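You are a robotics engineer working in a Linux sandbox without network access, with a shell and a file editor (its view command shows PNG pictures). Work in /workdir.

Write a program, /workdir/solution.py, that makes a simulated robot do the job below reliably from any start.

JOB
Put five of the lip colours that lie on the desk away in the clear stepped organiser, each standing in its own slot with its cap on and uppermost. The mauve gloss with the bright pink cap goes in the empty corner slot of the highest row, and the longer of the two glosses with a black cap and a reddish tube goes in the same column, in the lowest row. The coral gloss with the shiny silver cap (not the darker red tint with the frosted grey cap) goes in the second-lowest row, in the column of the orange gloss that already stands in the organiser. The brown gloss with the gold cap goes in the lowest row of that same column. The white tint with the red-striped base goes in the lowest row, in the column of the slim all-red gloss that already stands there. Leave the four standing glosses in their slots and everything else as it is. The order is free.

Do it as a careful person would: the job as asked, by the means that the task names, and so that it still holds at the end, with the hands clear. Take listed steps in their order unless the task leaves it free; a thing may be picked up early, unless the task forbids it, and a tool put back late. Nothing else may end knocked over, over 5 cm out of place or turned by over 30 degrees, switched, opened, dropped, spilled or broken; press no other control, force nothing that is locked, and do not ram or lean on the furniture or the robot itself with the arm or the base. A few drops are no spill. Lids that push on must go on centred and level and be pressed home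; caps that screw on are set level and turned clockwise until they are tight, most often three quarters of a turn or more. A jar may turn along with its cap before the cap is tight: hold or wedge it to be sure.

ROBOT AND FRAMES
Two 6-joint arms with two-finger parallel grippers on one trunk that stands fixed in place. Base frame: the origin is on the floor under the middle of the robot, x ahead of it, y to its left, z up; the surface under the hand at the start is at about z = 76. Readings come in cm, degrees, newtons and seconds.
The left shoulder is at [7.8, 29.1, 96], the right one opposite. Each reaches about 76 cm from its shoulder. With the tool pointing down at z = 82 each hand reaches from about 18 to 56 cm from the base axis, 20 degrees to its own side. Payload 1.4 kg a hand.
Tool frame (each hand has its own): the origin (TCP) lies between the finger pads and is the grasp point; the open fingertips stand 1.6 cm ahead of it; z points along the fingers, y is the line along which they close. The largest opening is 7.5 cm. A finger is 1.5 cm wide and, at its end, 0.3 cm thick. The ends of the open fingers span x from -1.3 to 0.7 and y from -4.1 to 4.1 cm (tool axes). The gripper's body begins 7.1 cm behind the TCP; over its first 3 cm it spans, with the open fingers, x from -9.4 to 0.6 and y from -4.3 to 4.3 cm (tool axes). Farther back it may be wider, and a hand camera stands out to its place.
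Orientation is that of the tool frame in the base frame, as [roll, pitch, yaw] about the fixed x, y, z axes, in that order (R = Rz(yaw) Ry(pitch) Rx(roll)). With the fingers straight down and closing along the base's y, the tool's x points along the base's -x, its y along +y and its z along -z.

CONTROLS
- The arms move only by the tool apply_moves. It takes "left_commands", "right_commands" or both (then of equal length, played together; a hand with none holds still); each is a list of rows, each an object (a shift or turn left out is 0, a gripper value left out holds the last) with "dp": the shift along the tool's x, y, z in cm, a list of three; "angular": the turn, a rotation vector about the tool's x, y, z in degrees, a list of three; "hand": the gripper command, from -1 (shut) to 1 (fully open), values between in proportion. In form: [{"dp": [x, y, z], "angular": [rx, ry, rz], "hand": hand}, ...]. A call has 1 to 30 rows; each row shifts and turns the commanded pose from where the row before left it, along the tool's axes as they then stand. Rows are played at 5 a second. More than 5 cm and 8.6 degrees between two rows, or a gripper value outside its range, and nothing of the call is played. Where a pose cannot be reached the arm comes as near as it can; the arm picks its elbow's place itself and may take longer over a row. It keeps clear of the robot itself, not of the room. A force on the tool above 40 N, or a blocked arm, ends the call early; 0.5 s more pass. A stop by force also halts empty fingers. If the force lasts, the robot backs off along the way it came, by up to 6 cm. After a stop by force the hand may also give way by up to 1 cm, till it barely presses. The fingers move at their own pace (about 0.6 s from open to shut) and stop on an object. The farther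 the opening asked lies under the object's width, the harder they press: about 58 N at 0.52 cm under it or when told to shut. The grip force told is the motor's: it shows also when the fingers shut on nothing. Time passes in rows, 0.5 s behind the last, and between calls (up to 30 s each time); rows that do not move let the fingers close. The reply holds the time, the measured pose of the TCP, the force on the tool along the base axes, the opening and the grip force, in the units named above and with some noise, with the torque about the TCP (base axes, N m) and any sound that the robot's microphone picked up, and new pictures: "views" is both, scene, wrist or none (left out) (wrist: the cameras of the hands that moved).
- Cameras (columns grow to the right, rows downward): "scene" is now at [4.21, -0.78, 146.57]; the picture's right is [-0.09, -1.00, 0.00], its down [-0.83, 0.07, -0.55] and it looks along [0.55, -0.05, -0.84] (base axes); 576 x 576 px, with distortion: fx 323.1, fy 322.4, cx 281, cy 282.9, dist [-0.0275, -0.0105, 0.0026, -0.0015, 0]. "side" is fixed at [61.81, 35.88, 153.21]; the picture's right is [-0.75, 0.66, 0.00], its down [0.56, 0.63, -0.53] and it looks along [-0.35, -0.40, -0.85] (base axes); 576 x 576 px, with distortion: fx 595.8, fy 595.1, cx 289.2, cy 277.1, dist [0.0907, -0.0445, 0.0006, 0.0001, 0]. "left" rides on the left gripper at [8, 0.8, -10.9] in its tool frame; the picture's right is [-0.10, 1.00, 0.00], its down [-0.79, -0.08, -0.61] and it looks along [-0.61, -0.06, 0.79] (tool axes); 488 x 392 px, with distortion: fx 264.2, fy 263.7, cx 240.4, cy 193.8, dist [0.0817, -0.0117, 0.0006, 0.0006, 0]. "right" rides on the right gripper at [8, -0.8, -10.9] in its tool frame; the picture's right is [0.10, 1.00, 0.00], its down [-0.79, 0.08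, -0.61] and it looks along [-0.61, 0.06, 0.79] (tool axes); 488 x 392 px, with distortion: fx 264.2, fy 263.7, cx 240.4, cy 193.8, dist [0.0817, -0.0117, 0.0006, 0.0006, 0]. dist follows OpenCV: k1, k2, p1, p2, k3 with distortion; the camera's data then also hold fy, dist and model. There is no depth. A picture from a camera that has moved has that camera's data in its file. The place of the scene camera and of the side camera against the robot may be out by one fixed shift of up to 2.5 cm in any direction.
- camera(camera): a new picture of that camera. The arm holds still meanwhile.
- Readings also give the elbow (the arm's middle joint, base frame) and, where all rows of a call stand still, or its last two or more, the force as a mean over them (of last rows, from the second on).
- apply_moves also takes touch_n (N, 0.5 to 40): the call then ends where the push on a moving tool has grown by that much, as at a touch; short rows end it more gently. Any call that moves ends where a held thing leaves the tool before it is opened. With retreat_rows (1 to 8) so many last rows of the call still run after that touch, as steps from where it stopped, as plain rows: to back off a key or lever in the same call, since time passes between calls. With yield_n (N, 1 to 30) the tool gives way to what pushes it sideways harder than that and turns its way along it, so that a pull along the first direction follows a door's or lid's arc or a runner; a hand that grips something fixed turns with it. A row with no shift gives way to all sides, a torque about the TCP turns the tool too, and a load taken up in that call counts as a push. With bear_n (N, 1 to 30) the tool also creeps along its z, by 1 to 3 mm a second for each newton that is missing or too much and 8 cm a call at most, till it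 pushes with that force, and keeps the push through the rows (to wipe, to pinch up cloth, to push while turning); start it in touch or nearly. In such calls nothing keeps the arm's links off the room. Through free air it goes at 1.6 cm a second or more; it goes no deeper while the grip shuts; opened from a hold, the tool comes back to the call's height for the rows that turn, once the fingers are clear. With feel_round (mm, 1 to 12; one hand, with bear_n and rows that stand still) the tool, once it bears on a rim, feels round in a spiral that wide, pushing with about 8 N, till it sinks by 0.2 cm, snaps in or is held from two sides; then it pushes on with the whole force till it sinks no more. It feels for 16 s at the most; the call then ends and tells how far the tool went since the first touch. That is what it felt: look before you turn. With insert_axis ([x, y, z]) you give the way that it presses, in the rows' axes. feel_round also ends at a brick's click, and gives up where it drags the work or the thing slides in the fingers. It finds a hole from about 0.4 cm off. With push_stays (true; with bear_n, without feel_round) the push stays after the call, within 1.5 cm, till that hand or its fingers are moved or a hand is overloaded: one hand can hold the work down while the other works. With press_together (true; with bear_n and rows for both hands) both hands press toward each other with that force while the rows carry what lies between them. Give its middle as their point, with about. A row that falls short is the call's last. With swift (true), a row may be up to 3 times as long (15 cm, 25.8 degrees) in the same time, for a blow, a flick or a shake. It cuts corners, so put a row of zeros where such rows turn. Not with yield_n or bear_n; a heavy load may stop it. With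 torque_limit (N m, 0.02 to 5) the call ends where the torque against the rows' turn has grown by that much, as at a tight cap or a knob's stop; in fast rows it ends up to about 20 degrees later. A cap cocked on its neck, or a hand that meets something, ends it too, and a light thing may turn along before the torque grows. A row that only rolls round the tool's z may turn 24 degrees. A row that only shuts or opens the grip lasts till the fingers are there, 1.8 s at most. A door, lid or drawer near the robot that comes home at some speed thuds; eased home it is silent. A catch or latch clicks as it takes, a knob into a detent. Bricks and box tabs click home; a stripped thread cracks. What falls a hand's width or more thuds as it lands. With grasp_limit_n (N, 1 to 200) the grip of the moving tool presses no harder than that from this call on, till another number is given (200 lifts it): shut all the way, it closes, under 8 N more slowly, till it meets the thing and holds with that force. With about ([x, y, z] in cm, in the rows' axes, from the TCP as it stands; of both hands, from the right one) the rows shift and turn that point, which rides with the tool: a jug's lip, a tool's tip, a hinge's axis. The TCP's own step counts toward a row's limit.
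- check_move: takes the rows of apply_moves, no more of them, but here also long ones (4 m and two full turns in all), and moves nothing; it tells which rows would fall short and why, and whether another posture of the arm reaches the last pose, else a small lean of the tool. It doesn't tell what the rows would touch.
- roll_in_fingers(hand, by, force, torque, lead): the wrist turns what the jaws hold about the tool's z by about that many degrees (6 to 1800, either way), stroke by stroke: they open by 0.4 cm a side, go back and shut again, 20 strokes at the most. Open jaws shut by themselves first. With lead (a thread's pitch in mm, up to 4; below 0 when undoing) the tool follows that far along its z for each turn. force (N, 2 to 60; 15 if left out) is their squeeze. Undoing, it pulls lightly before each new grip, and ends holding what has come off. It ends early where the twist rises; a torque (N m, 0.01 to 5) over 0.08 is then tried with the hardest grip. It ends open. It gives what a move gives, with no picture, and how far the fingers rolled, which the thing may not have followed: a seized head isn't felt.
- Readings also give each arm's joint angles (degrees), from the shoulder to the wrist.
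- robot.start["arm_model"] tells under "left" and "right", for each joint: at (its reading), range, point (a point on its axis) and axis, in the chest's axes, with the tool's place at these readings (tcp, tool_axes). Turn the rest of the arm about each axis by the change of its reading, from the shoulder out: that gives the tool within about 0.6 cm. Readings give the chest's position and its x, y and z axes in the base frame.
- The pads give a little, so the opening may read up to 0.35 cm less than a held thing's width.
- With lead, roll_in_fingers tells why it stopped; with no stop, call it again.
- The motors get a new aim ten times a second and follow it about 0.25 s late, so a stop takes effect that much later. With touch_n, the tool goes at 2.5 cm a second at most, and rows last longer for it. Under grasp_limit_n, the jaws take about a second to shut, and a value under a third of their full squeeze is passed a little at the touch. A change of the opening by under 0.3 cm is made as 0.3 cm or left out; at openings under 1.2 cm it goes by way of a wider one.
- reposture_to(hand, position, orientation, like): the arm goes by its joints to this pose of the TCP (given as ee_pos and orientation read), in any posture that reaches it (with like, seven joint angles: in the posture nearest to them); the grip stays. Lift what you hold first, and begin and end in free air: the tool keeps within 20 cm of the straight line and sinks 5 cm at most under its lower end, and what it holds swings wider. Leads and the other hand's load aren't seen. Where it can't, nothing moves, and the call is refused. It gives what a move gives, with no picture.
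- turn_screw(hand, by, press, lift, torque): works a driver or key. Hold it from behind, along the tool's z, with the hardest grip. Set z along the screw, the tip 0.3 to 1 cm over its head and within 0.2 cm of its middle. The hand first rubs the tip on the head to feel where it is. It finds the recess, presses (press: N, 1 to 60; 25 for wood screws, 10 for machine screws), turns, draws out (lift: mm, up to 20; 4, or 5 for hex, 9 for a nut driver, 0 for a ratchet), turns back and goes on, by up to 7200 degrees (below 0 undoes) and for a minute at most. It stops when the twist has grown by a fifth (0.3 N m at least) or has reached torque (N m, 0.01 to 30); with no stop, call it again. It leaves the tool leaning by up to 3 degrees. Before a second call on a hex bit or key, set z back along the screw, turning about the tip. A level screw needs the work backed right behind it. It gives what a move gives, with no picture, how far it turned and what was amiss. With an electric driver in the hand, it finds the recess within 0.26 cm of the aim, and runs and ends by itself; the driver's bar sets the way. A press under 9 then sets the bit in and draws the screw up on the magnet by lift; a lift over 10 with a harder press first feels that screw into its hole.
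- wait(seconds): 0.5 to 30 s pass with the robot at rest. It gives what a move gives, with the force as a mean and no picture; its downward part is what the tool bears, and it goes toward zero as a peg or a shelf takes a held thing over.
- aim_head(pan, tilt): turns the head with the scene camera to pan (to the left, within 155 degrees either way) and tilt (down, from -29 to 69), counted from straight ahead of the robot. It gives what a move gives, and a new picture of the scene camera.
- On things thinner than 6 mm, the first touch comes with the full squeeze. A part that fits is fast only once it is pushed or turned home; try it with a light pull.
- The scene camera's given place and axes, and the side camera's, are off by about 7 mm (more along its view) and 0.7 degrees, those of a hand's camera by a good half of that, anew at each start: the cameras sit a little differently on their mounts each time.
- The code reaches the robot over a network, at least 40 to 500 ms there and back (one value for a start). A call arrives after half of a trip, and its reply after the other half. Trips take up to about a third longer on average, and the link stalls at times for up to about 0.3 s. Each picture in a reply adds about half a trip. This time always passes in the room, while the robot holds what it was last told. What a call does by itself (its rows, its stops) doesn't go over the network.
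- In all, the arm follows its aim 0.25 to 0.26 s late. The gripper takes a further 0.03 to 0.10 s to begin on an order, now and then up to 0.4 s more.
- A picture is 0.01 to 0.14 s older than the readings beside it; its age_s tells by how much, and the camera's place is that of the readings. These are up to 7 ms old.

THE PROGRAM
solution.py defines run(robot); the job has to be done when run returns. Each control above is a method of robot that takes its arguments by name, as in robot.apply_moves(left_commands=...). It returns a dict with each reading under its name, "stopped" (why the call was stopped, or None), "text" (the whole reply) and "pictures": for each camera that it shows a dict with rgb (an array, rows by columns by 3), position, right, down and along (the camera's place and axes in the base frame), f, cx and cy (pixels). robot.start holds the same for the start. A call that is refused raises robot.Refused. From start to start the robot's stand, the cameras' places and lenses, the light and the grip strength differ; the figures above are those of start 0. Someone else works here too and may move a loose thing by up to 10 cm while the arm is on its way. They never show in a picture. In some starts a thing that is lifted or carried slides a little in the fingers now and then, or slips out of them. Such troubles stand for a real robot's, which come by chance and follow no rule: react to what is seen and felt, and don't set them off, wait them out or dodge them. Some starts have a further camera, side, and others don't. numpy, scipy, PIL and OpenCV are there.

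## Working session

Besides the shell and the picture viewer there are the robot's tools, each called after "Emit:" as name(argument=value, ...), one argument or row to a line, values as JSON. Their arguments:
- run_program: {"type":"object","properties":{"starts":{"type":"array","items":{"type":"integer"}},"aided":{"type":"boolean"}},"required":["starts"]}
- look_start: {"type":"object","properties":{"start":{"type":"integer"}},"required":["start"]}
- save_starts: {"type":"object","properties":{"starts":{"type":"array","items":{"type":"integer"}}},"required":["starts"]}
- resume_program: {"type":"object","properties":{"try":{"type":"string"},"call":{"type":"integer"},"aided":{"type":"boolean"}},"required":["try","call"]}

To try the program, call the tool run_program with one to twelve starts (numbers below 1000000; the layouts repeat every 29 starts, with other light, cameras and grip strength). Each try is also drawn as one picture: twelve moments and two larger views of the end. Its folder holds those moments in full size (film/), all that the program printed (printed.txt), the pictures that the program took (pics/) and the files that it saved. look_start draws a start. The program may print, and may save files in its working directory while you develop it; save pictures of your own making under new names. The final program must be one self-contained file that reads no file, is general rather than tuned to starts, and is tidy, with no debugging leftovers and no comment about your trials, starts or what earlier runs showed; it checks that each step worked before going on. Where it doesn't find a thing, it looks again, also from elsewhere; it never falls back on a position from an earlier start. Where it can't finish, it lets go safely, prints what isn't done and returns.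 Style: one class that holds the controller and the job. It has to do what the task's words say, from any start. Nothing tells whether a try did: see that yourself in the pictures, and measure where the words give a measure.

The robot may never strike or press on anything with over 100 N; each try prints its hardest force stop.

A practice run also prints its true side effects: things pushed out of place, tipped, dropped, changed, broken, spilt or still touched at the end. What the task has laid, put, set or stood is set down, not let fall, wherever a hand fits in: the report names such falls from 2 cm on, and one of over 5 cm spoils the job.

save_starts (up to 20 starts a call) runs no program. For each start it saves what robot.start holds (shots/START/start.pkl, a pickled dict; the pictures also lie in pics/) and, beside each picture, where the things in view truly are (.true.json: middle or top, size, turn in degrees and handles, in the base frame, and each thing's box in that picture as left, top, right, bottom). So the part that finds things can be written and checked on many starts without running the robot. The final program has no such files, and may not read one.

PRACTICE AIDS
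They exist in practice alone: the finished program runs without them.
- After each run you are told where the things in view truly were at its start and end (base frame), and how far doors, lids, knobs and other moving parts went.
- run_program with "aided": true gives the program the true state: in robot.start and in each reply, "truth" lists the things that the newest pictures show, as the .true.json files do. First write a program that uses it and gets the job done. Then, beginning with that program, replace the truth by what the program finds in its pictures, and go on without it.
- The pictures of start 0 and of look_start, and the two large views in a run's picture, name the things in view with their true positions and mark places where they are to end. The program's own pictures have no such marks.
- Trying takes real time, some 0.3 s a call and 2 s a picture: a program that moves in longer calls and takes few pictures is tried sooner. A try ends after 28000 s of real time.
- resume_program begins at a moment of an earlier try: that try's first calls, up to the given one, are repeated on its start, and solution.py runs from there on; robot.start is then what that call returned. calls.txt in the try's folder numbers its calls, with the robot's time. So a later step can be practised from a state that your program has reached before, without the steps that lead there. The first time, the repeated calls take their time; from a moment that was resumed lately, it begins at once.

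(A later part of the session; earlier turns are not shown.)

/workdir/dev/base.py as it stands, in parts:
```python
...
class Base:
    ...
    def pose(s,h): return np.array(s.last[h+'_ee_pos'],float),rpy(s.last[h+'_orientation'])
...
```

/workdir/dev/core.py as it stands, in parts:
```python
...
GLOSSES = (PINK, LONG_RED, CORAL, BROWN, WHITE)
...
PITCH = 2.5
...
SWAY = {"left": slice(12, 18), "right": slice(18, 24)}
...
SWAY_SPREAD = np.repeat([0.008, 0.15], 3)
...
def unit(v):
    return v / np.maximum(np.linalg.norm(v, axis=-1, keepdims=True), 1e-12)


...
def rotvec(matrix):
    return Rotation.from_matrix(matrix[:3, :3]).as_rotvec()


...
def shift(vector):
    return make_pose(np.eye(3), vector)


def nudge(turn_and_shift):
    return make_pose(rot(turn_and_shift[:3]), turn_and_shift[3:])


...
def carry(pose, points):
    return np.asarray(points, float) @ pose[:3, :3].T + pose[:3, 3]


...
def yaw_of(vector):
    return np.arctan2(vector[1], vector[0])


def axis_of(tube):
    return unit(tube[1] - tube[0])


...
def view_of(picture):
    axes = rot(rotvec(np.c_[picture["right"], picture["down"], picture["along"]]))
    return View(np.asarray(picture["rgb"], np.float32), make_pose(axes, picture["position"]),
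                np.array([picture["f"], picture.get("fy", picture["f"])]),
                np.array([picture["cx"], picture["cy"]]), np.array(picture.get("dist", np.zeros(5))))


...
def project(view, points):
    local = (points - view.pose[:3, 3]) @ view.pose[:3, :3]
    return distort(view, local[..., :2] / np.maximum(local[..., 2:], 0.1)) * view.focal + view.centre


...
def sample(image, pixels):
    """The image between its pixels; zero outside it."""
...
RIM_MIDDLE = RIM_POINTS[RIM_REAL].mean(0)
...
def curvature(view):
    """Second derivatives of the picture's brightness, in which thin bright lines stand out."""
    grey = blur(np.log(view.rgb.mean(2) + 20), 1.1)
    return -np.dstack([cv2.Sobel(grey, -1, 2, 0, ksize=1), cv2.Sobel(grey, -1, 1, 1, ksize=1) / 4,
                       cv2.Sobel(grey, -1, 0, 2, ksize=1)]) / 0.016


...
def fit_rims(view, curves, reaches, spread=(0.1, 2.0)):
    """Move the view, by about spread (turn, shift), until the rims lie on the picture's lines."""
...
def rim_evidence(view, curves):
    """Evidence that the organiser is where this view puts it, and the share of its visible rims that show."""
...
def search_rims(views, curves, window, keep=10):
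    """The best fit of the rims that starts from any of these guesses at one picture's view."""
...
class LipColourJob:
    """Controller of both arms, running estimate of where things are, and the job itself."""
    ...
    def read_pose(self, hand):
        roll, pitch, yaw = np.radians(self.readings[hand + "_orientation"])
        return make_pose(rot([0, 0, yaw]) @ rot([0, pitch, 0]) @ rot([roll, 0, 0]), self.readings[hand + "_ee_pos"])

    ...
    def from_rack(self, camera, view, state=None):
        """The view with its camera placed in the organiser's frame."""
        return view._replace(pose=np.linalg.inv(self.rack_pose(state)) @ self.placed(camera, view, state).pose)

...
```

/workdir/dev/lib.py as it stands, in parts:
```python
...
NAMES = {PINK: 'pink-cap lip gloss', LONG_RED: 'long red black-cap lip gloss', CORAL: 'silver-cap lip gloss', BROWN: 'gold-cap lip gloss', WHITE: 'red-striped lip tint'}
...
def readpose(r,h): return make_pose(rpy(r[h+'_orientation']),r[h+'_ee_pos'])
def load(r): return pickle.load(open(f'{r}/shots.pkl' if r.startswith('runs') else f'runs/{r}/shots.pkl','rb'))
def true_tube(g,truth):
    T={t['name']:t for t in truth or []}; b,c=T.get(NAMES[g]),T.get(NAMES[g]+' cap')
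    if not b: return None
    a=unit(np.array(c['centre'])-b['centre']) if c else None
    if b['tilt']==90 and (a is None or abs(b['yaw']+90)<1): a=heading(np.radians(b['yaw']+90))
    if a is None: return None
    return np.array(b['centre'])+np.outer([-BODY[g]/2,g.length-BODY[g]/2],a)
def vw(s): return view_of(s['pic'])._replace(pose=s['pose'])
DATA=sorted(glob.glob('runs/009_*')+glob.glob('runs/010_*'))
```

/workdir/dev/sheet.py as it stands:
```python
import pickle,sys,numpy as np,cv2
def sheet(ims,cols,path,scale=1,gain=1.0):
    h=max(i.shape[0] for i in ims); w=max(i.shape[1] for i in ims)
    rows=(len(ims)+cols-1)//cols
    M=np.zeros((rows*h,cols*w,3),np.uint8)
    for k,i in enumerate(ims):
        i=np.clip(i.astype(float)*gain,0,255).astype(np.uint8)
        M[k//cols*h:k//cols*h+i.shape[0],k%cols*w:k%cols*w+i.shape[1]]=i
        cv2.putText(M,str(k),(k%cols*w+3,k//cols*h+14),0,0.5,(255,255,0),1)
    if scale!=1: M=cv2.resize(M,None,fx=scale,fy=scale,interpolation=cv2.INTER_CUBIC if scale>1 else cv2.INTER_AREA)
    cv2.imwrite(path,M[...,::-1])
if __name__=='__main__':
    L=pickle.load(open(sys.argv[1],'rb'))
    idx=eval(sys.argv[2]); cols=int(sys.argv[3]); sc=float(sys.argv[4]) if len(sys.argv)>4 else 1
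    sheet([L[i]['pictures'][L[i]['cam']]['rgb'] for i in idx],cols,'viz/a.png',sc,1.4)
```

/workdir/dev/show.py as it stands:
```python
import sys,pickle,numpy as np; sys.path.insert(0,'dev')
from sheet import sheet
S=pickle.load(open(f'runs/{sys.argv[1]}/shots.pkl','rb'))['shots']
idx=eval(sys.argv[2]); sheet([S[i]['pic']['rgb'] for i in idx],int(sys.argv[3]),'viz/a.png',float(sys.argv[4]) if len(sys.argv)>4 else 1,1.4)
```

View /workdir/viz/a.png

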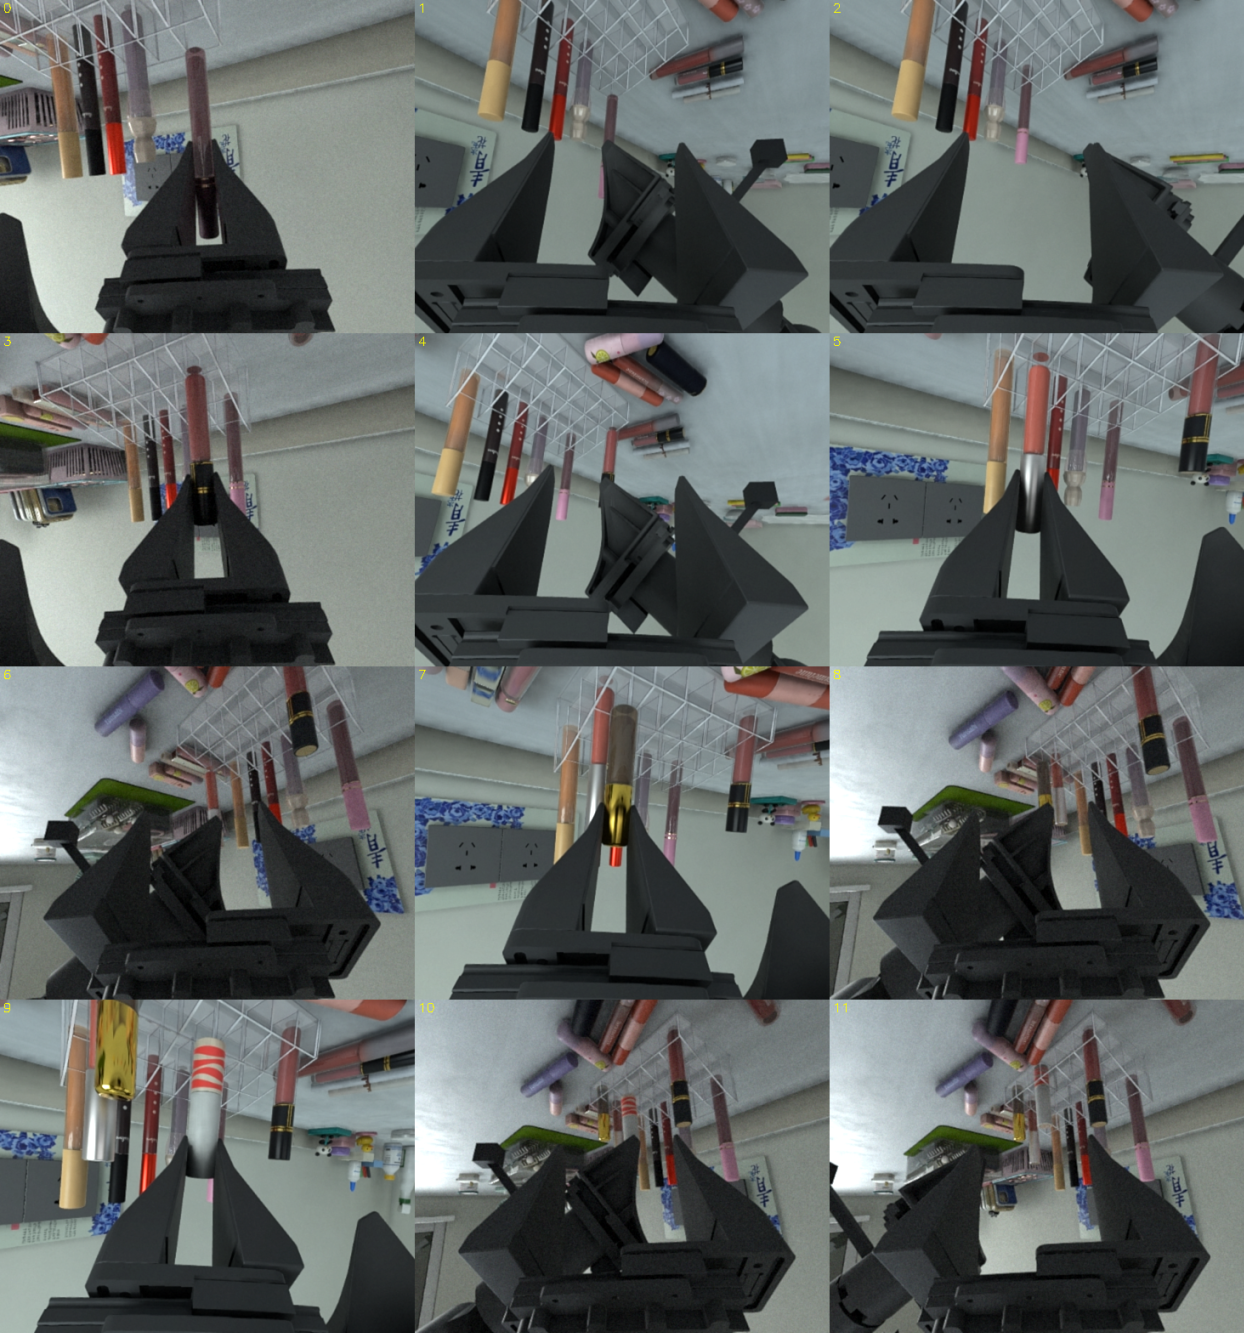

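```bash
cd /workdir
cat > dev/v1.py <<'E'
exec(open('dev/lib.py').read())
def strip(view,tube,r,ss,us):
    a=axis_of(tube); P=tube[0]+ss[:,None]*a
    l=unit(np.cross(a,view.pose[:3,3]-tube[0])); f=np.cross(l,a)
    pts=P[:,None]+r*(us[:,None]*l+np.sqrt(np.maximum(1-us**2,0))[:,None]*f)
    return project(view,pts)
def truth_in_est(s,g):
    t=true_tube(g,s['truth'])
    if t is None: return None
    if s.get('kind')=='held': t=carry(s['rack']@np.linalg.inv(s['rack_true']),t)
    return t
if __name__=='__main__':
    rows=[]
    for g in GLOSSES:
        ims=[]
        for r in DATA:
            S=load(r)['shots']
            for kind,own in (('down',1),('held',1),('held',0)):
                c=[s for s in S if s.get('kind')==kind and s['tag']==NAMES[g] and (kind=='down' or (s['holder']==s['cam'])==own) and truth_in_est(s,g) is not None]
                if not c: ims.append(np.zeros((230,64,3))); continue
                s=c[-1]; v=vw(s); t=truth_in_est(s,g)
                ims.append(sample(v.rgb,strip(v,t,g.radius,np.arange(230)[::-1]/16-1.2,(np.arange(64)-31.5)/16/g.radius)))
        ims=[ims[i] for k in range(3) for i in range(k,18,3)]
        rows+=ims
    sheet(rows,18,'viz/a.png',1,1.4)
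E
python dev/v1.py
```

```text
(no output)
```

View /workdir/viz/a.png

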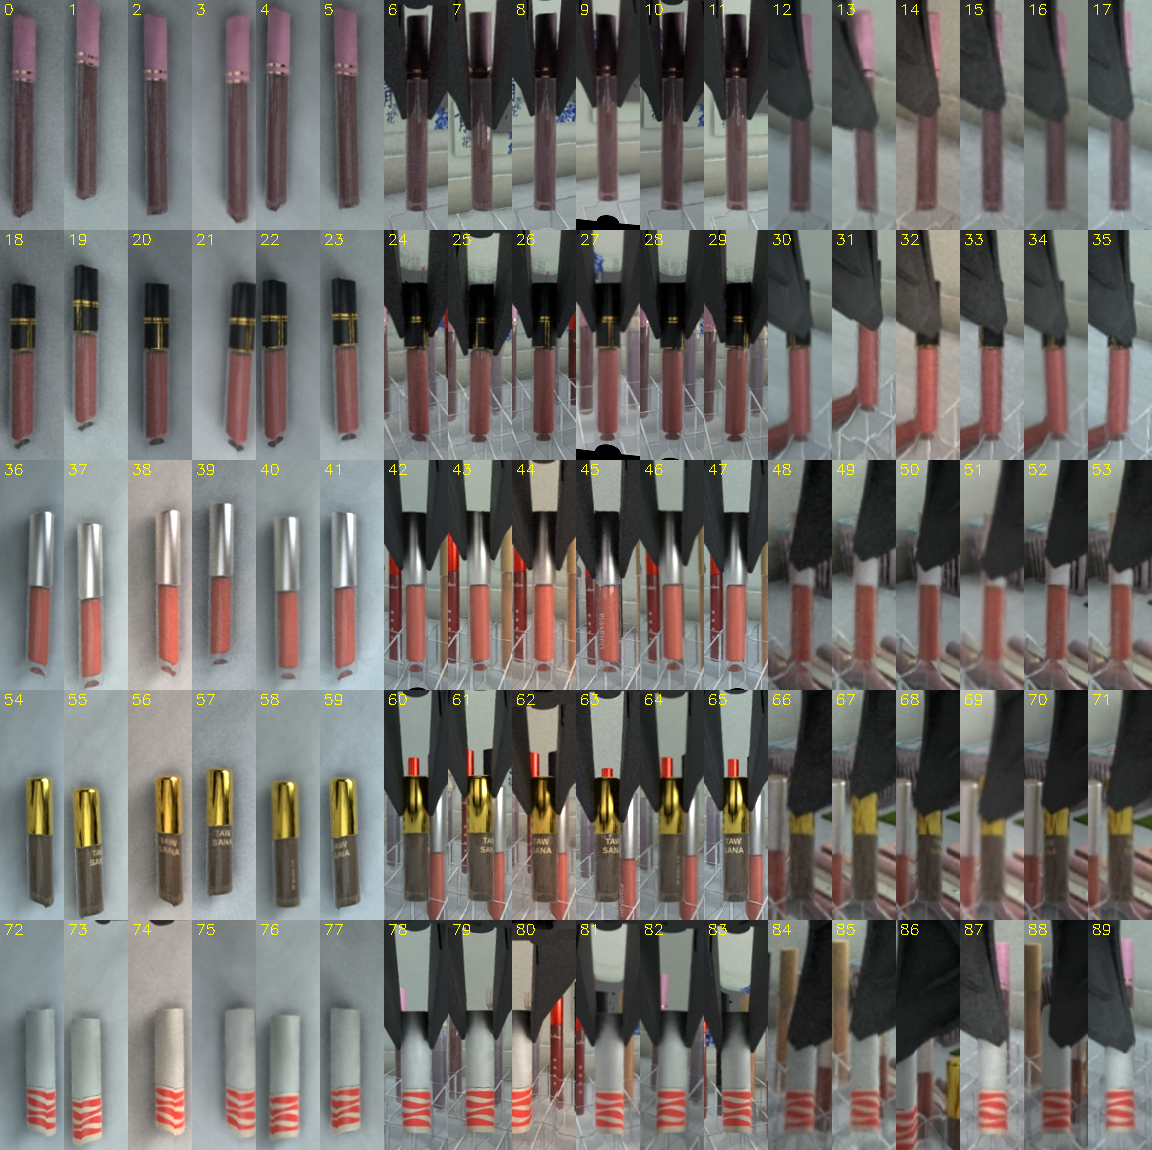

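```bash
cd /workdir && grep -n "pic5[4-9]\|pic6[0-9]\|held\|=====" runs/010_start1/log.txt | tail -22 | cut -c1-260; cat > /tmp/l.py <<'E'
exec(open('dev/lib.py').read())
S=load('010_start1')['shots']
for i,s in enumerate(S):
    if i>44 and s['rack_true'] is not None: print(i,s['cam'],s.get('kind'),s['rack_true'][:3,3],np.degrees(yaw_of(s['rack_true'][:,0])).round(1),s['rack'][:3,3])
E
python /tmp/l.py;  python dev/show.py 010_start1 "[56,59,60,61,62,63]" 3 0.85
```

```text
116:  held [ 5.81 -0.    5.24 -2.36  0.   -0.6 ] was [ 5.8   0.1   5.18 -2.39  0.07 -0.63] true miss [ 0.02 -0.09  3.6   0.02 -0.09 13.65]
121:===== coral gloss with the silver cap
166:  held [ 5.67 -0.15  5.23 -2.63  0.02 -0.52] was [ 5.63  0.    5.06 -2.62  0.   -0.76] true miss [-0.1  -0.03  6.5  -0.1  -0.03 16.6 ]
170:  held [ 5.65 -0.07  5.27 -2.62  0.09 -0.52] was [ 5.67 -0.15  5.23 -2.63  0.02 -0.52] true miss [-0.11  0.07  3.9  -0.11  0.07 14.  ]
175:===== brown gloss with the gold cap
218:  held [ 4.92 -0.05  4.83 -1.48 -0.03  0.2 ] was [ 4.9   0.    4.56 -1.5   0.   -0.07] true miss [ 0.02 -0.09  5.9   0.02 -0.09 13.8 ]
222:  held [ 4.87 -0.02  4.78 -1.51 -0.    0.12] was [ 4.92 -0.05  4.83 -1.48 -0.03  0.2 ] true miss [ 0.02  0.01  3.7   0.02  0.01 11.6 ]
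227:===== white tint with the striped base
232:  pic54 down [34.95 -5.   76.9  42.65 -5.   76.9 ]
234:  pic55 down [34.95 -5.   76.9  42.65 -5.   76.9 ]
253:  pic56 reg left search True [0.32 0.82] d [-1.79  0.55  1.74] [ 0.08 -0.06  0.21] rack [64.83 -5.66 -1.03] 76.03 off [ 0.37 -0.08  0.6  -0.97  1.54  1.82] sway [-0.57  0.06 -0.38  0.23  0.29 -0.16] 1.3s
255:  pic57 down [ 27.63 -23.67  76.9   32.5  -29.63  76.9 ]
257:  pic58 down [ 27.63 -23.67  76.9   32.5  -29.63  76.9 ]
268:  pic59 reg right  False [-0.31 -0.13] d [0. 0. 0.] [-0.  0.  0.] rack [64.83 -5.66 -1.03] 76.03 off [-0.54 -0.21  0.69 -0.43 -0.19 -0.41] sway [ 0. -0.  0. -0. -0.  0.] 0.1s
269:  pic60 reg left  True [0.26 0.69] d [0.04 0.   0.02] [-0.01  0.02 -0.06] rack [64.85 -5.68 -1.09] 76.03 off [ 0.37 -0.08  0.6  -0.97  1.53  1.82] sway [-0.52  0.05 -0.4   0.23  0.27 -0.16] 0.1s
270:  held [ 5.41 -1.78  3.92 -0.86 -1.72 -0.56] was [ 4.85 -0.    4.32 -1.4   0.   -0.17] true miss [ 0.04 -1.79  5.85  0.04 -1.79 13.55]
273:  pic61 reg right  False [-0.36 -0.24] d [0. 0. 0.] [ 0. -0. -0.] rack [64.85 -5.68 -1.09] 76.03 off [-0.54 -0.21  0.69 -0.43 -0.19 -0.41] sway [ 0. -0.  0. -0. -0.  0.] 0.0s
274:  pic62 reg left  True [0.28 0.72] d [ 0.02 -0.01  0.01] [-0.03 -0.12 -0.05] rack [64.86 -5.7  -1.02] 76.03 off [ 0.37 -0.08  0.6  -0.97  1.52  1.83] sway [-0.45  0.03 -0.41  0.23  0.27 -0.16] 0.1s
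275:  held [ 5.52 -1.75  3.88 -0.88 -1.82 -0.39] was [ 5.41 -1.78  3.92 -0.86 -1.72 -0.56] true miss [-0.17  0.01  5.45  0.1   0.01 13.15]
277:  pic63 reg right  False [-0.41 -0.23] d [0. 0. 0.] [ 0. -0. -0.] rack [64.86 -5.7  -1.02] 76.03 off [-0.55 -0.21  0.69 -0.43 -0.19 -0.41] sway [ 0. -0.  0. -0. -0.  0.] 0.0s
278:  pic64 reg left  True [0.23 0.67] d [ 0.01 -0.02  0.01] [-0.04 -0.04 -0.02] rack [64.86 -5.71 -1.01] 76.03 off [ 0.36 -0.08  0.6  -0.97  1.52  1.83] sway [-0.41  0.   -0.41  0.22  0.26 -0.17] 0.1s
279:  held [ 5.39 -1.72  3.94 -0.89 -1.71 -0.51] was [ 5.52 -1.75  3.88 -0.88 -1.82 -0.39] true miss [ 0.1   0.01  3.85  0.1   0.01 11.55]
45 left None [64.7  -3.65 76.  ] -1.4 [64.87 -3.89 76.07]
46 right down [64.7  -3.65 76.  ] -1.4 [64.87 -3.89 76.07]
47 right down [64.7  -3.65 76.  ] -1.4 [64.87 -3.89 76.07]
48 right held [64.7  -3.65 76.  ] -1.4 [64.93 -3.82 76.06]
49 left held [64.7  -3.65 76.  ] -1.4 [64.95 -3.82 76.06]
50 right held [64.7  -3.65 76.  ] -1.4 [64.94 -3.8  76.06]
51 left held [64.7  -3.65 76.  ] -1.4 [64.95 -3.79 76.06]
52 left None [64.7  -3.65 76.  ] -1.4 [64.95 -3.79 76.06]
53 scene survey [64.7  -3.65 76.  ] -1.4 [64.95 -3.79 76.06]
54 right down [64.7  -3.65 76.  ] -1.4 [64.95 -3.79 76.06]
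55 right down [64.7  -3.65 76.  ] -1.4 [64.95 -3.79 76.06]
56 left None [64.7  -3.65 76.  ] -1.4 [64.83 -5.66 76.03]
57 right down [64.7  -3.65 76.  ] -1.4 [64.83 -5.66 76.03]
58 right down [64.7  -3.65 76.  ] -1.4 [64.83 -5.66 76.03]
59 right held [64.7  -3.65 76.  ] -1.4 [64.83 -5.66 76.03]
60 left held [64.7  -3.65 76.  ] -1.4 [64.85 -5.68 76.03]
61 right held [64.7  -3.65 76.  ] -1.4 [64.85 -5.68 76.03]
62 left held [64.7  -3.65 76.  ] -1.4 [64.86 -5.7  76.03]
63 right held [64.7  -3.65 76.  ] -1.4 [64.86 -5.7  76.03]
64 left held [64.7  -3.65 76.  ] -1.4 [64.86 -5.71 76.03]
65 left None [64.7  -3.65 76.  ] -1.4 [64.86 -5.71 76.03]
```

View /workdir/viz/a.png

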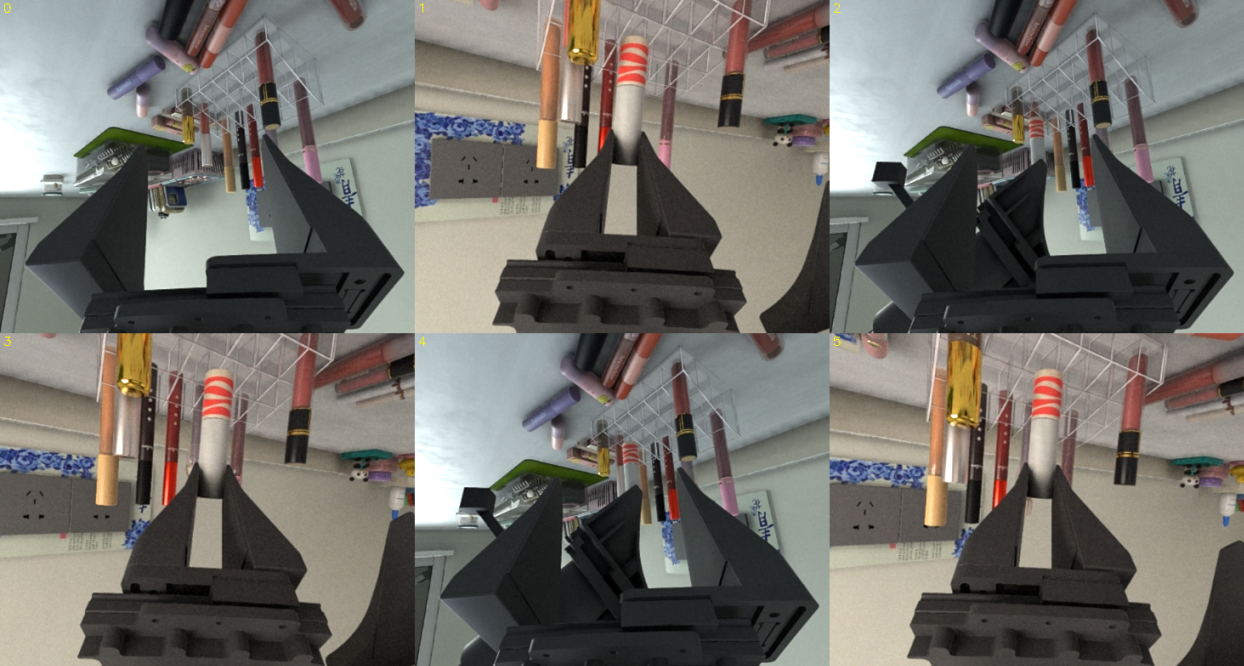

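```bash
cd /workdir && cat > dev/v2.py <<'E'
exec(open('dev/lib.py').read())
for r in DATA:
    S=load(r)['shots']; out=[]
    for i,s in enumerate(S):
        if 'registered' not in s or s['cam']=='scene': continue
        v=vw(s); v=v._replace(pose=np.linalg.inv(s['rack'])@v.pose); c=curvature(v)
        f=fit_rims(v,c,(3,2,2),(0.015,0.3)); e=rim_evidence(f,c)
        steps=[(PITCH*i,PITCH*j,i) for i in (-1,0,1) for j in (-1,0,1) if i or j]
        E=[rim_evidence(fit_rims(f._replace(pose=shift(st)@f.pose),c,(3,2,2)),c)[0] for st in steps]
        role='H' if s.get('holder')==s['cam'] else 'O' if s.get('kind')=='held' else 'W' if s['tag'] else 'C'
        out.append(f"{i}{s['cam'][0]}{role}{s['tag'][:2]}:{e[0]*100:.0f}/{e[1]*100:.0f}|{max(E)*100:.0f}")
    print(r,' '.join(out))
E
python dev/v2.py
```

```text
runs/009_start0 3lC:55/87|37 4lC:51/84|43 5lC:52/82|38 6rC:60/91|37 7rC:65/97|44 8rC:52/84|39 12rWpi:36/91|28 15lHpi:6/62|7 16rOpi:35/90|27 17lHpi:19/84|17 18rOpi:34/86|27 23rWlo:55/88|42 26lHlo:39/78|32 27rOlo:56/92|42 28lHlo:44/79|35 29rOlo:55/90|43 34lWsi:45/83|35 37rHsi:29/79|20 38lOsi:44/84|36 39rHsi:38/79|28 40lOsi:44/84|35 45lWgo:40/79|33 48rHgo:41/81|35 49lOgo:38/76|32 50rHgo:33/67|30 51lOgo:35/77|34 56lWre:34/74|28 59rHre:26/70|18 60lOre:31/69|26 61rHre:20/58|15 62lOre:21/60|18
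runs/009_start3 3lC:54/86|41 4lC:52/86|42 5lC:54/85|41 6rC:59/90|38 7rC:63/95|42 8rC:53/85|38 12rWpi:57/93|42 15lHpi:0/0|0 16rOpi:57/92|41 17lHpi:15/86|12 18rOpi:55/89|42 23rWlo:54/95|39 26lHlo:41/79|35 27rOlo:-24/3|-9 28lHlo:43/77|34 29rOlo:-23/4|-10 30lHlo:41/73|36 31rOlo:-22/6|-11 36lWsi:43/86|35 39rHsi:-14/5|0 40lOsi:42/86|32 41rHsi:-10/14|-3 42lOsi:42/86|33 43rHsi:-10/15|-6 44lOsi:44/87|33 45rHsi:-7/15|-1 46lOsi:44/87|34 47rHsi:40/82|31 48lOsi:42/83|34 56lWgo:41/79|36 59rHgo:45/83|32 60lOgo:42/80|37 61rHgo:39/76|31 62lOgo:40/82|39 67lWre:37/77|32 70rHre:28/67|28 71lOre:34/72|25 72rHre:29/63|26 73lOre:24/60|19
runs/010_start1 3lC:59/91|41 4lC:54/87|44 5lC:54/84|40 6rC:63/93|39 7rC:63/96|42 8rC:51/84|41 12rWpi:37/93|29 15lHpi:-0/28|2 16rOpi:36/92|27 17lHpi:15/75|13 18rOpi:35/89|26 23rWlo:58/93|44 26lHlo:33/78|31 27rOlo:58/93|43 28lHlo:42/79|35 29rOlo:56/91|45 34lWsi:45/87|35 37rHsi:29/90|21 38lOsi:41/82|34 39rHsi:35/78|27 40lOsi:41/83|34 45lWgo:39/77|34 48rHgo:40/77|31 49lOgo:38/76|35 50rHgo:46/81|35 51lOgo:35/77|35 56lWre:33/83|32 59rHre:-4/30|6 60lOre:26/68|34 61rHre:-7/26|3 62lOre:29/74|31 63rHre:-8/27|1 64lOre:26/72|29
runs/010_start2 3lC:55/87|42 4lC:50/83|41 5lC:47/79|35 6rC:59/90|38 7rC:63/95|40 8rC:53/85|41 12rWpi:51/91|40 15lHpi:-3/-20|2 16rOpi:51/90|39 17lHpi:-3/-11|2 18rOpi:52/92|40 19lHpi:2/53|4 20rOpi:51/90|40 25rWlo:57/92|43 28lHlo:31/74|23 29rOlo:56/91|42 30lHlo:37/73|29 31rOlo:53/89|41 36lWsi:44/83|36 39rHsi:37/83|27 40lOsi:44/82|35 41rHsi:41/77|34 42lOsi:43/81|36 47lWgo:36/72|32 50rHgo:41/79|36 51lOgo:35/71|31 52rHgo:38/74|32 53lOgo:32/71|30 58rWre:45/78|30 61lHre:15/57|8 62rOre:34/66|19 63lHre:20/62|14 64rOre:27/59|11
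runs/010_start4 3lC:55/85|40 4lC:51/84|44 5lC:53/84|38 6rC:63/93|43 7rC:64/97|42 8rC:56/88|40 12rWpi:46/91|34 15lHpi:1/46|0 16rOpi:46/92|34 17lHpi:16/81|14 18rOpi:44/89|34 23rWlo:55/89|42 26lHlo:34/78|31 27rOlo:53/88|40 28lHlo:39/76|36 29rOlo:51/86|41 34lWsi:41/83|35 37rHsi:36/83|26 38lOsi:41/83|33 39rHsi:42/84|31 40lOsi:41/84|34 48lWgo:40/79|35 51rHgo:45/81|34 52lOgo:40/78|35 53rHgo:39/74|32 54lOgo:35/77|35 59lWre:33/74|27 62rHre:30/68|21 63lOre:28/67|23 64rHre:29/65|25 65lOre:34/74|28 66rHre:20/53|12 67lOre:26/65|20
runs/010_start7 3lC:59/90|40 4lC:51/84|42 5lC:51/81|38 6rC:60/92|42 7rC:63/96|44 8rC:57/88|40 12rWpi:47/91|34 15lHpi:3/68|2 16rOpi:50/92|35 17lHpi:13/85|11 18rOpi:50/91|37 23rWlo:57/92|43 26lHlo:41/80|29 27rOlo:55/90|42 28lHlo:39/72|34 29rOlo:54/88|42 34lWsi:42/84|35 37rHsi:31/86|20 38lOsi:41/84|35 39rHsi:38/78|30 40lOsi:42/85|34 45lWgo:39/75|34 48rHgo:37/75|33 49lOgo:38/75|33 50rHgo:38/75|29 51lOgo:36/74|32 56rWre:42/74|29 59lHre:23/70|23 60rOre:36/68|22 61lHre:27/69|28 62rOre:27/61|14
```

```bash
cd /workdir && grep -n "reg right" runs/009_start3/log.txt | cut -c1-230; sed -n '/pic22/,/pic27/p' runs/009_start3/log.txt | cut -c1-200 | head -40; grep -n "reg left" runs/010_start2/log.txt | head -8| cut -c1-230
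```

```text
11:  pic6 reg right search True [0.59 0.91] d [-0.69 -1.97 -0.38] [-2.25 -0.55  0.31] rack [69.79  1.38 -1.25] 76.06 off [ 0.57 -1.88  1.92 -2.18  0.16  0.8 ] sway [ 0.1  -0.13 -0.01  0.02  0.06 -0.01] 1.2s
13:  pic7 reg right search True [0.63 0.95] d [-0.03  0.27  0.44] [-0.68 -0.31 -1.46] rack [70.36  2.06 -0.23] 76.11 off [ 0.74 -2.42  3.96 -4.61  0.12 -0.29] sway [ 0.25 -0.07 -0.24  0.1   0.11 -0.04] 1.2s
15:  pic8 reg right search True [0.53 0.85] d [-0.06  0.26 -0.04] [-0.4   0.11  0.18] rack [70.46  2.2  -0.21] 76.18 off [ 0.8  -2.33  4.16 -5.09 -0.02 -0.3 ] sway [ 0.1  -0.28 -0.06  0.15  0.02  0.07] 1.0s
41:  pic12 reg right search True [0.57 0.92] d [0.16 0.09 0.21] [ 0.25 -0.3  -0.2 ] rack [70.42  2.33 -0.05] 76.11 off [ 0.91 -2.28  4.15 -5.07  0.08 -0.31] sway [ 0.24  0.15  0.    0.06 -0.01 -0.05] 1.2s
57:  pic16 reg right  True [0.57 0.92] d [ 0.2  -0.39 -0.14] [-0.5  -0.26 -0.3 ] rack [70.42  2.39  0.12] 76.05 off [ 0.92 -2.17  3.95 -5.01  0.02 -0.44] sway [ 0.5  -0.31 -0.05 -0.05 -0.03 -0.12] 0.1s
61:  pic18 reg right  True [0.55 0.89] d [-0.01 -0.03  0.03] [ 0.05 -0.02 -0.05] rack [70.39  2.41 -0.09] 76.07 off [ 1.   -2.22  3.94 -4.97  0.13 -0.21] sway [ 0.57 -0.3  -0.07 -0.08  0.   -0.14] 0.1s
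95:  pic23 reg right search True [0.54 0.95] d [ 0.53 -1.26 -0.44] [-1.52 -0.71 -1.02] rack [70.03  2.22  0.39] 76.10 off [ 0.96 -3.18  5.23 -5.73  0.14 -0.49] sway [ 0.61 -1.24 -0.4  -0.39 -0.04 -0.35] 1.3s
111:  pic27 reg right  False [-0.26  0.02] d [0. 0. 0.] [ 0.  0. -0.] rack [70.1   2.24  0.12] 76.09 off [ 1.02 -3.2   5.26 -5.73  0.19 -0.39] sway [ 0.76 -1.29 -0.29 -0.44 -0.09 -0.3 ] 0.0s
116:  pic29 reg right  False [-0.25  0.02] d [0. 0. 0.] [-0. -0.  0.] rack [70.08  2.27  0.1 ] 76.10 off [ 1.04 -3.21  5.27 -5.73  0.2  -0.37] sway [ 0.76 -1.29 -0.29 -0.44 -0.08 -0.3 ] 0.0s
120:  pic31 reg right  False [-0.25  0.02] d [0. 0. 0.] [ 0. -0.  0.] rack [70.09  2.27  0.12] 76.10 off [ 1.04 -3.21  5.26 -5.73  0.19 -0.38] sway [ 0.75 -1.3  -0.3  -0.45 -0.08 -0.3 ] 0.1s
167:  pic39 reg right  False [-0.17 -0.04] d [0. 0. 0.] [ 0. -0. -0.] rack [70.12  2.51 -0.19] 76.22 off [ 1.19 -3.11  5.11 -5.92  0.29 -0.29] sway [ 0.01 -0.01  0.   -0.03  0.    0.04] 0.0s
171:  pic41 reg right  False [-0.22 -0.04] d [0. 0. 0.] [ 0.  0. -0.] rack [70.13  2.52 -0.28] 76.22 off [ 1.19 -3.11  5.11 -5.92  0.3  -0.28] sway [ 0.01 -0.01  0.   -0.03  0.    0.04] 0.0s
175:  pic43 reg right  False [-0.18  0.02] d [0. 0. 0.] [-0. -0.  0.] rack [70.14  2.53 -0.32] 76.22 off [ 1.19 -3.11  5.11 -5.92  0.3  -0.28] sway [ 0.01 -0.01  0.   -0.03  0.    0.04] 0.1s
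180:  pic45 reg right  False [-0.2  -0.11] d [0. 0. 0.] [-0.  0.  0.] rack [70.14  2.53 -0.36] 76.22 off [ 1.19 -3.11  5.11 -5.92  0.3  -0.28] sway [ 0.01 -0.01  0.   -0.03  0.    0.04] 0.0s
184:  pic47 reg right  True [0.4  0.82] d [-0.08  0.38  0.35] [ 0.37 -0.33 -0.05] rack [70.31  2.65 -0.02] 76.15 off [ 1.22 -2.89  5.03 -5.97  0.26 -0.36] sway [0.09 0.24 0.06 0.25 0.04 0.09] 0.1s
252:  pic59 reg right  True [0.45 0.84] d [-0.05  0.17 -0.08] [ 0.27 -0.17 -0.02] rack [70.23  2.65 -0.09] 76.19 off [ 1.29 -2.62  4.46 -5.61  0.33 -0.31] sway [0.11 0.17 0.04 0.05 0.03 0.13] 0.1s
256:  pic61 reg right  True [0.41 0.79] d [ 0.07  0.04 -0.03] [ 0.08 -0.01 -0.02] rack [70.22  2.68 -0.11] 76.20 off [ 1.29 -2.53  4.26 -5.48  0.33 -0.31] sway [ 0.15  0.22  0.04  0.05 -0.01  0.15] 0.1s
306:  pic70 reg right  True [0.28 0.68] d [-0.02  0.26  0.26] [ 0.36 -0.26  0.01] rack [70.4   2.75  0.1 ] 76.19 off [ 1.31 -2.24  3.87 -5.36  0.34 -0.31] sway [ 0.09  0.27  0.07  0.19 -0.    0.09] 0.1s
310:  pic72 reg right  True [0.29 0.64] d [0.05 0.04 0.01] [ 0.01  0.01 -0.1 ] rack [70.39  2.78  0.12] 76.19 off [ 1.31 -2.19  3.79 -5.33  0.33 -0.33] sway [ 0.13  0.26  0.    0.2  -0.02  0.09] 0.1s
  pic22 down [38.    8.   76.8  48.05  8.   76.8 ]
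#87 t162 l n2  [42.39, 7.18, 80.67] F [-3.4, 2.1, 1.0] o 3.44 0.1  
#88 t163 l n3  [42.77, 6.88, 78.81] F [0.9, 0.3, 1.7] o 3.44 0.0  
#89 t164 l n2  [42.54, 7.0, 78.46] F [-0.1, -0.8, 0.8] o 3.44 0.1  
  settled [ 0.   -0.05 -0.11] [-0.13 -0.03  0.01]
#90 t168 l n14 {'bear_n': 2} [42.46, 7.07, 77.62] F [1.4, -0.4, 5.2] o 3.44 0.0  
#91 t170 l n6 {'bear_n': 2} [42.46, 7.07, 77.61] F [1.2, 0.0, 5.2] o 3.44 0.1  
  touch: tips at [75.89 75.91 75.89 75.91] desk 76.07
#92 t171 l n2 {'grasp_limit_n': 45} [42.47, 7.23, 77.62] F [-0.6, 0.2, 5.1] o 1.48 50.5  
#93 t173 l n4  [41.93, 7.53, 77.96] F [-0.7, 1.1, -0.9] o 1.48 49.9  
#94 t177 l n14  [29.77, 26.03, 79.83] F [3.4, -1.0, -2.2] o 1.48 50.3  
#95 t178 l n2  [29.99, 26.31, 79.06] F [-0.7, -0.1, 2.6] o 1.48 50.1  
#96 t179 l n2  [29.31, 26.4, 78.62] F [-1.5, -1.5, 0.6] o 1.48 49.6  
#97 t180 l n2  [29.45, 26.36, 78.57] F [-1.4, -1.7, -0.6] o 1.48 50.1  
  settled [-0.17  0.02 -0.07] [ 0.04  0.18 -0.11]
#98 t184 l n14 {'bear_n': 2} [29.87, 26.38, 77.54] F [-0.8, -0.3, 4.5] o 1.48 50.0  
#99 t186 l n6 {'bear_n': 2} [29.87, 26.38, 77.54] F [-1.6, -0.7, 6.4] o 1.48 50.3  
  touch: tips at [76.11 76.09 76.11 76.09] desk 76.06
#100 t187 l n2  [30.15, 26.22, 77.56] F [1.1, 0.8, 4.7] o 2.59 0.3  
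#101 t189 l n4  [29.29, 26.21, 80.52] F [0.4, 0.3, -2.6] o 2.59 0.0  
#102 t194 r n20  [58.47, -0.54, 89.99] F [7.9, 3.3, 2.3] o 7.5 0.1  
  pic23 reg right search True [0.54 0.95] d [ 0.53 -1.26 -0.44] [-1.52 -0.71 -1.02] rack [70.03  2.22  0.39] 76.10 off [ 0.96 -3.18  5.23 -5.73  0.14 -0.49] sway [ 0.61 -1.24 -0.4  -0.39 -0.04 -0.35] 
#104 t198 l n7  [31.64, 28.28, 85.43] F [-4.3, -2.5, -0.2] o 7.43 0.0  
  pic24 down [26.21 23.2  76.8  32.68 30.89 76.8 ]
#106 t200 l n3  [31.12, 28.3, 80.71] F [-0.6, -0.4, 2.3] o 7.43 0.1  
  pic25 down [26.21 23.2  76.8  32.68 30.89 76.8 ]
#108 t202 l n2  [31.07, 28.26, 80.65] F [-0.3, -0.4, 1.0] o 3.44 0.0  
#109 t203 l n3  [30.95, 28.3, 78.37] F [-0.1, 0.1, 2.0] o 3.44 0.1  
  settled [0.05 0.   0.02] [0.03 0.02 0.04]
#110 t207 l n14 {'bear_n': 2} [30.93, 28.28, 77.53] F [-1.9, 0.4, 6.1] o 3.44 0.1  
#111 t209 l n6 {'bear_n': 2} [30.93, 28.28, 77.52] F [-1.4, -0.9, 5.8] o 3.44 0.0  
  touch: tips at [76.7  76.69 76.05 76.04] desk 76.10
#112 t210 l n2 {'grasp_limit_n': 45} [30.77, 28.31, 77.47] F [-1.4, 0.5, 4.9] o 1.54 49.8  
#113 t212 l n4  [30.73, 28.33, 78.57] F [5.8, 2.2, -5.0] o 1.54 50.2  
#114 t219 l n30  [61.58, 8.79, 91.24] F [-9.2, 3.9, -0.2] o 1.53 49.8  
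#115 t220 l n3  [64.54, 7.62, 90.66] F [-6.2, 1.7, 0.1] o 1.53 50.2  
  pic26 reg left  True [0.41 0.79] d [0.09 0.15 0.4 ] [0.26 0.4  0.19] rack [70.1   2.24  0.12] 76.09 off [-0.9   1.24 -1.89  2.11  0.36 -3.44] sway [-0.18  0.22  0.04  0.13 -0.05 -0.05] 0.1s
  pic27 reg right  False [-0.26  0.02] d [0. 0. 0.] [ 0.  0. -0.] rack [70.1   2.24  0.12] 76.09 off [ 1.02 -3.2   5.26 -5.73  0.19 -0.39] sway [ 0.76 -1.29 -0.29 -0.44 -0.09 -0.3 ] 0.0s
4:  pic3 reg left search True [0.55 0.87] d [ 1.38 -2.73 -1.44] [-5.02  1.41 -1.44] rack [65.86  6.51 -1.98] 76.12 off [-0.02 -3.06  4.33 -6.05 -0.35  2.05] sway [ 0.05 -0.24 -0.05  0.01 -0.01  0.01] 2.7s
6:  pic4 reg left search True [0.51 0.83] d [-0.04  0.06  0.13] [-0.46 -0.26  0.35] rack [66.08  6.24 -2.04] 76.13 off [-0.07 -2.94  4.56 -6.8  -0.64  1.78] sway [ 0.1  -0.14  0.06  0.04 -0.01 -0.  ] 2.3s
8:  pic5 reg left search True [0.46 0.79] d [ 0.15  0.04 -0.21] [-0.29 -0.25 -0.35] rack [66.11  6.17 -1.88] 76.21 off [-0.05 -2.75  4.24 -6.79 -0.72  1.99] sway [ 0.25 -0.22  0.    0.01 -0.06  0.1 ] 2.3s
57:  pic15 reg left  False [-0.03 -0.2 ] d [0. 0. 0.] [-0. -0.  0.] rack [65.99  6.03 -1.42] 76.23 off [ 0.24 -2.88  4.42 -6.88 -0.41  2.59] sway [-0.01 -0.   -0.   -0.02 -0.    0.03] 0.0s
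64:  pic17 reg left  False [-0.04 -0.34] d [0. 0. 0.] [-0.  0.  0.] rack [65.98  6.   -1.44] 76.22 off [ 0.26 -2.88  4.44 -6.91 -0.41  2.6 ] sway [-0.   -0.   -0.   -0.02 -0.    0.03] 0.1s
68:  pic19 reg left  False [-0.02  0.08] d [0. 0. 0.] [-0.  0.  0.] rack [65.97  5.99 -1.43] 76.22 off [ 0.27 -2.87  4.45 -6.92 -0.41  2.61] sway [-0.   -0.   -0.   -0.02 -0.    0.03] 0.1s
116:  pic28 reg left  True [0.31 0.74] d [-0.07 -0.06  0.01] [0.16 0.16 0.01] rack [65.93  5.95 -1.43] 76.22 off [ 0.33 -2.78  4.23 -6.84 -0.36  2.62] sway [-0.05  0.14 -0.03 -0.08  0.02 -0.01] 0.1s
120:  pic30 reg left  True [0.36 0.72] d [ 0.14  0.05 -0.  ] [-0.   -0.1   0.06] rack [65.97  5.96 -1.38] 76.22 off [ 0.38 -2.68  4.07 -6.74 -0.3   2.64] sway [-0.03  0.09  0.05 -0.03 -0.07  0.02] 0.1s
```

```bash
cd /workdir && cat > /tmp/l.py <<'E'
exec(open('dev/lib.py').read())
D=load('009_start3'); S=D['shots']
st=pickle.load(open('shots/3/start.pkl','rb'))
class R: start=st
J=LipColourJob(R); J.mounts=D['mounts']
for i in (12,16,18,23,27,29,31,39,41,43,45,47):
    s=S[i]; J.readings=s['read']; J.state=S[18]['state'].copy(); J.state[SWAY['right']]=0
    v=view_of(s['pic']); g=J.from_rack('right',v); c=curvature(v)
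    rng=np.random.default_rng(0)
    f=search_rims([g._replace(pose=g.pose@nudge(rng.normal(size=6)*SWAY_SPREAD*2)) for _ in range(200)],c,20)
    m=np.linalg.inv(J.read_pose('right'))@v.pose; m0=np.linalg.inv(readpose(st,'right'))@view_of(st['pictures']['right']).pose
    print(i,np.round(rim_evidence(f,c),2),carry(np.linalg.inv(f.pose),RIM_MIDDLE)-carry(np.linalg.inv(g.pose),RIM_MIDDLE),np.degrees(rotvec(np.linalg.inv(g.pose)@f.pose)),'q',s['read']['right_joint angles'],'age',s['pic'].get('age_s'),'lag',np.degrees(rotvec(np.linalg.inv(m0)@m)),(m-m0)[:3,3])
E
python /tmp/l.py
```

```text
12 [0.58 0.92] [0.09 0.1  0.25] [ 0.18 -0.58 -0.53] q [17.3, 44.5, 0.0, 40.4, 62.1, 71.7, -23.5] age 0.024 lag [0.31 0.11 0.25] [ 0.17 -0.    0.15]
16 [0.57 0.92] [ 0.3  -0.32  0.11] [-0.21 -0.71 -0.75] q [17.4, 44.6, 0.0, 40.8, 62.1, 71.7, -23.5] age 0.038 lag [-0.05 -0.04  0.06] [ 0.02 -0.05  0.05]
18 [0.55 0.89] [ 0.27 -0.33  0.14] [ 0.   -0.71 -0.72] q [17.4, 44.6, 0.0, 40.9, 62.1, 71.7, -23.5] age 0.044 lag [-0.03 -0.    0.07] [ 0.02 -0.06  0.05]
23 [0.54 0.95] [ 0.54 -1.29 -0.42] [-1.81 -0.8  -1.23] q [27.0, 61.2, 0.0, 34.8, 49.6, 77.6, -15.0] age 0.026 lag [-0.32 -0.04 -0.04] [ 0.01 -0.07  0.12]
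27 [0.55 0.87] [0.02 0.24 0.27] [ 0.09 -0.56 -0.6 ] q [27.1, 61.2, 0.0, 35.7, 49.1, 77.6, -15.1] age 0.044 lag [0.01 0.   0.01] [ 0.06 -0.05  0.05]
29 [0.55 0.87] [0.   0.23 0.27] [ 0.06 -0.58 -0.6 ] q [27.1, 61.2, 0.0, 35.7, 49.1, 77.6, -15.1] age 0.038 lag [-0.09  0.01  0.01] [ 0.07 -0.05  0.06]
31 [0.53 0.85] [0.   0.22 0.28] [ 0.06 -0.6  -0.57] q [27.1, 61.2, 0.0, 35.8, 49.0, 77.6, -15.1] age 0.04 lag [-0.08 -0.06  0.03] [ 0.07 -0.03  0.05]
39 [0.35 0.81] [-0.02  0.54  0.39] [ 0.04 -0.09 -0.16] q [21.1, 64.4, 0.0, 36.4, 28.3, 89.4, 0.9] age 0.035 lag [ 0.32 -0.02  0.06] [0.28 0.05 0.17]
41 [0.37 0.78] [0.08 0.17 0.23] [-0.28 -0.02 -0.19] q [21.4, 64.1, 0.0, 39.7, 25.3, 89.4, 0.8] age 0.025 lag [-0.09  0.04  0.07] [ 0.03 -0.02  0.1 ]
43 [0.38 0.79] [-0.01  0.27  0.35] [-0.05 -0.03 -0.21] q [21.3, 64.5, 0.0, 37.5, 28.0, 89.4, 0.8] age 0.015 lag [0.04 0.05 0.06] [0.04 0.04 0.09]
45 [0.32 0.79] [0.05 0.21 0.28] [-0.24 -0.14 -0.22] q [21.5, 64.1, 0.0, 37.7, 26.4, 89.6, 0.1] age 0.021 lag [-0.06 -0.05  0.02] [ 0.02 -0.01  0.11]
47 [0.4  0.82] [0.02 0.08 0.02] [-0.39  0.01 -0.17] q [21.6, 62.7, 0.0, 45.3, 19.4, 89.7, 0.1] age 0.02 lag [-0.04  0.06  0.06] [-0.   -0.01  0.08]
```

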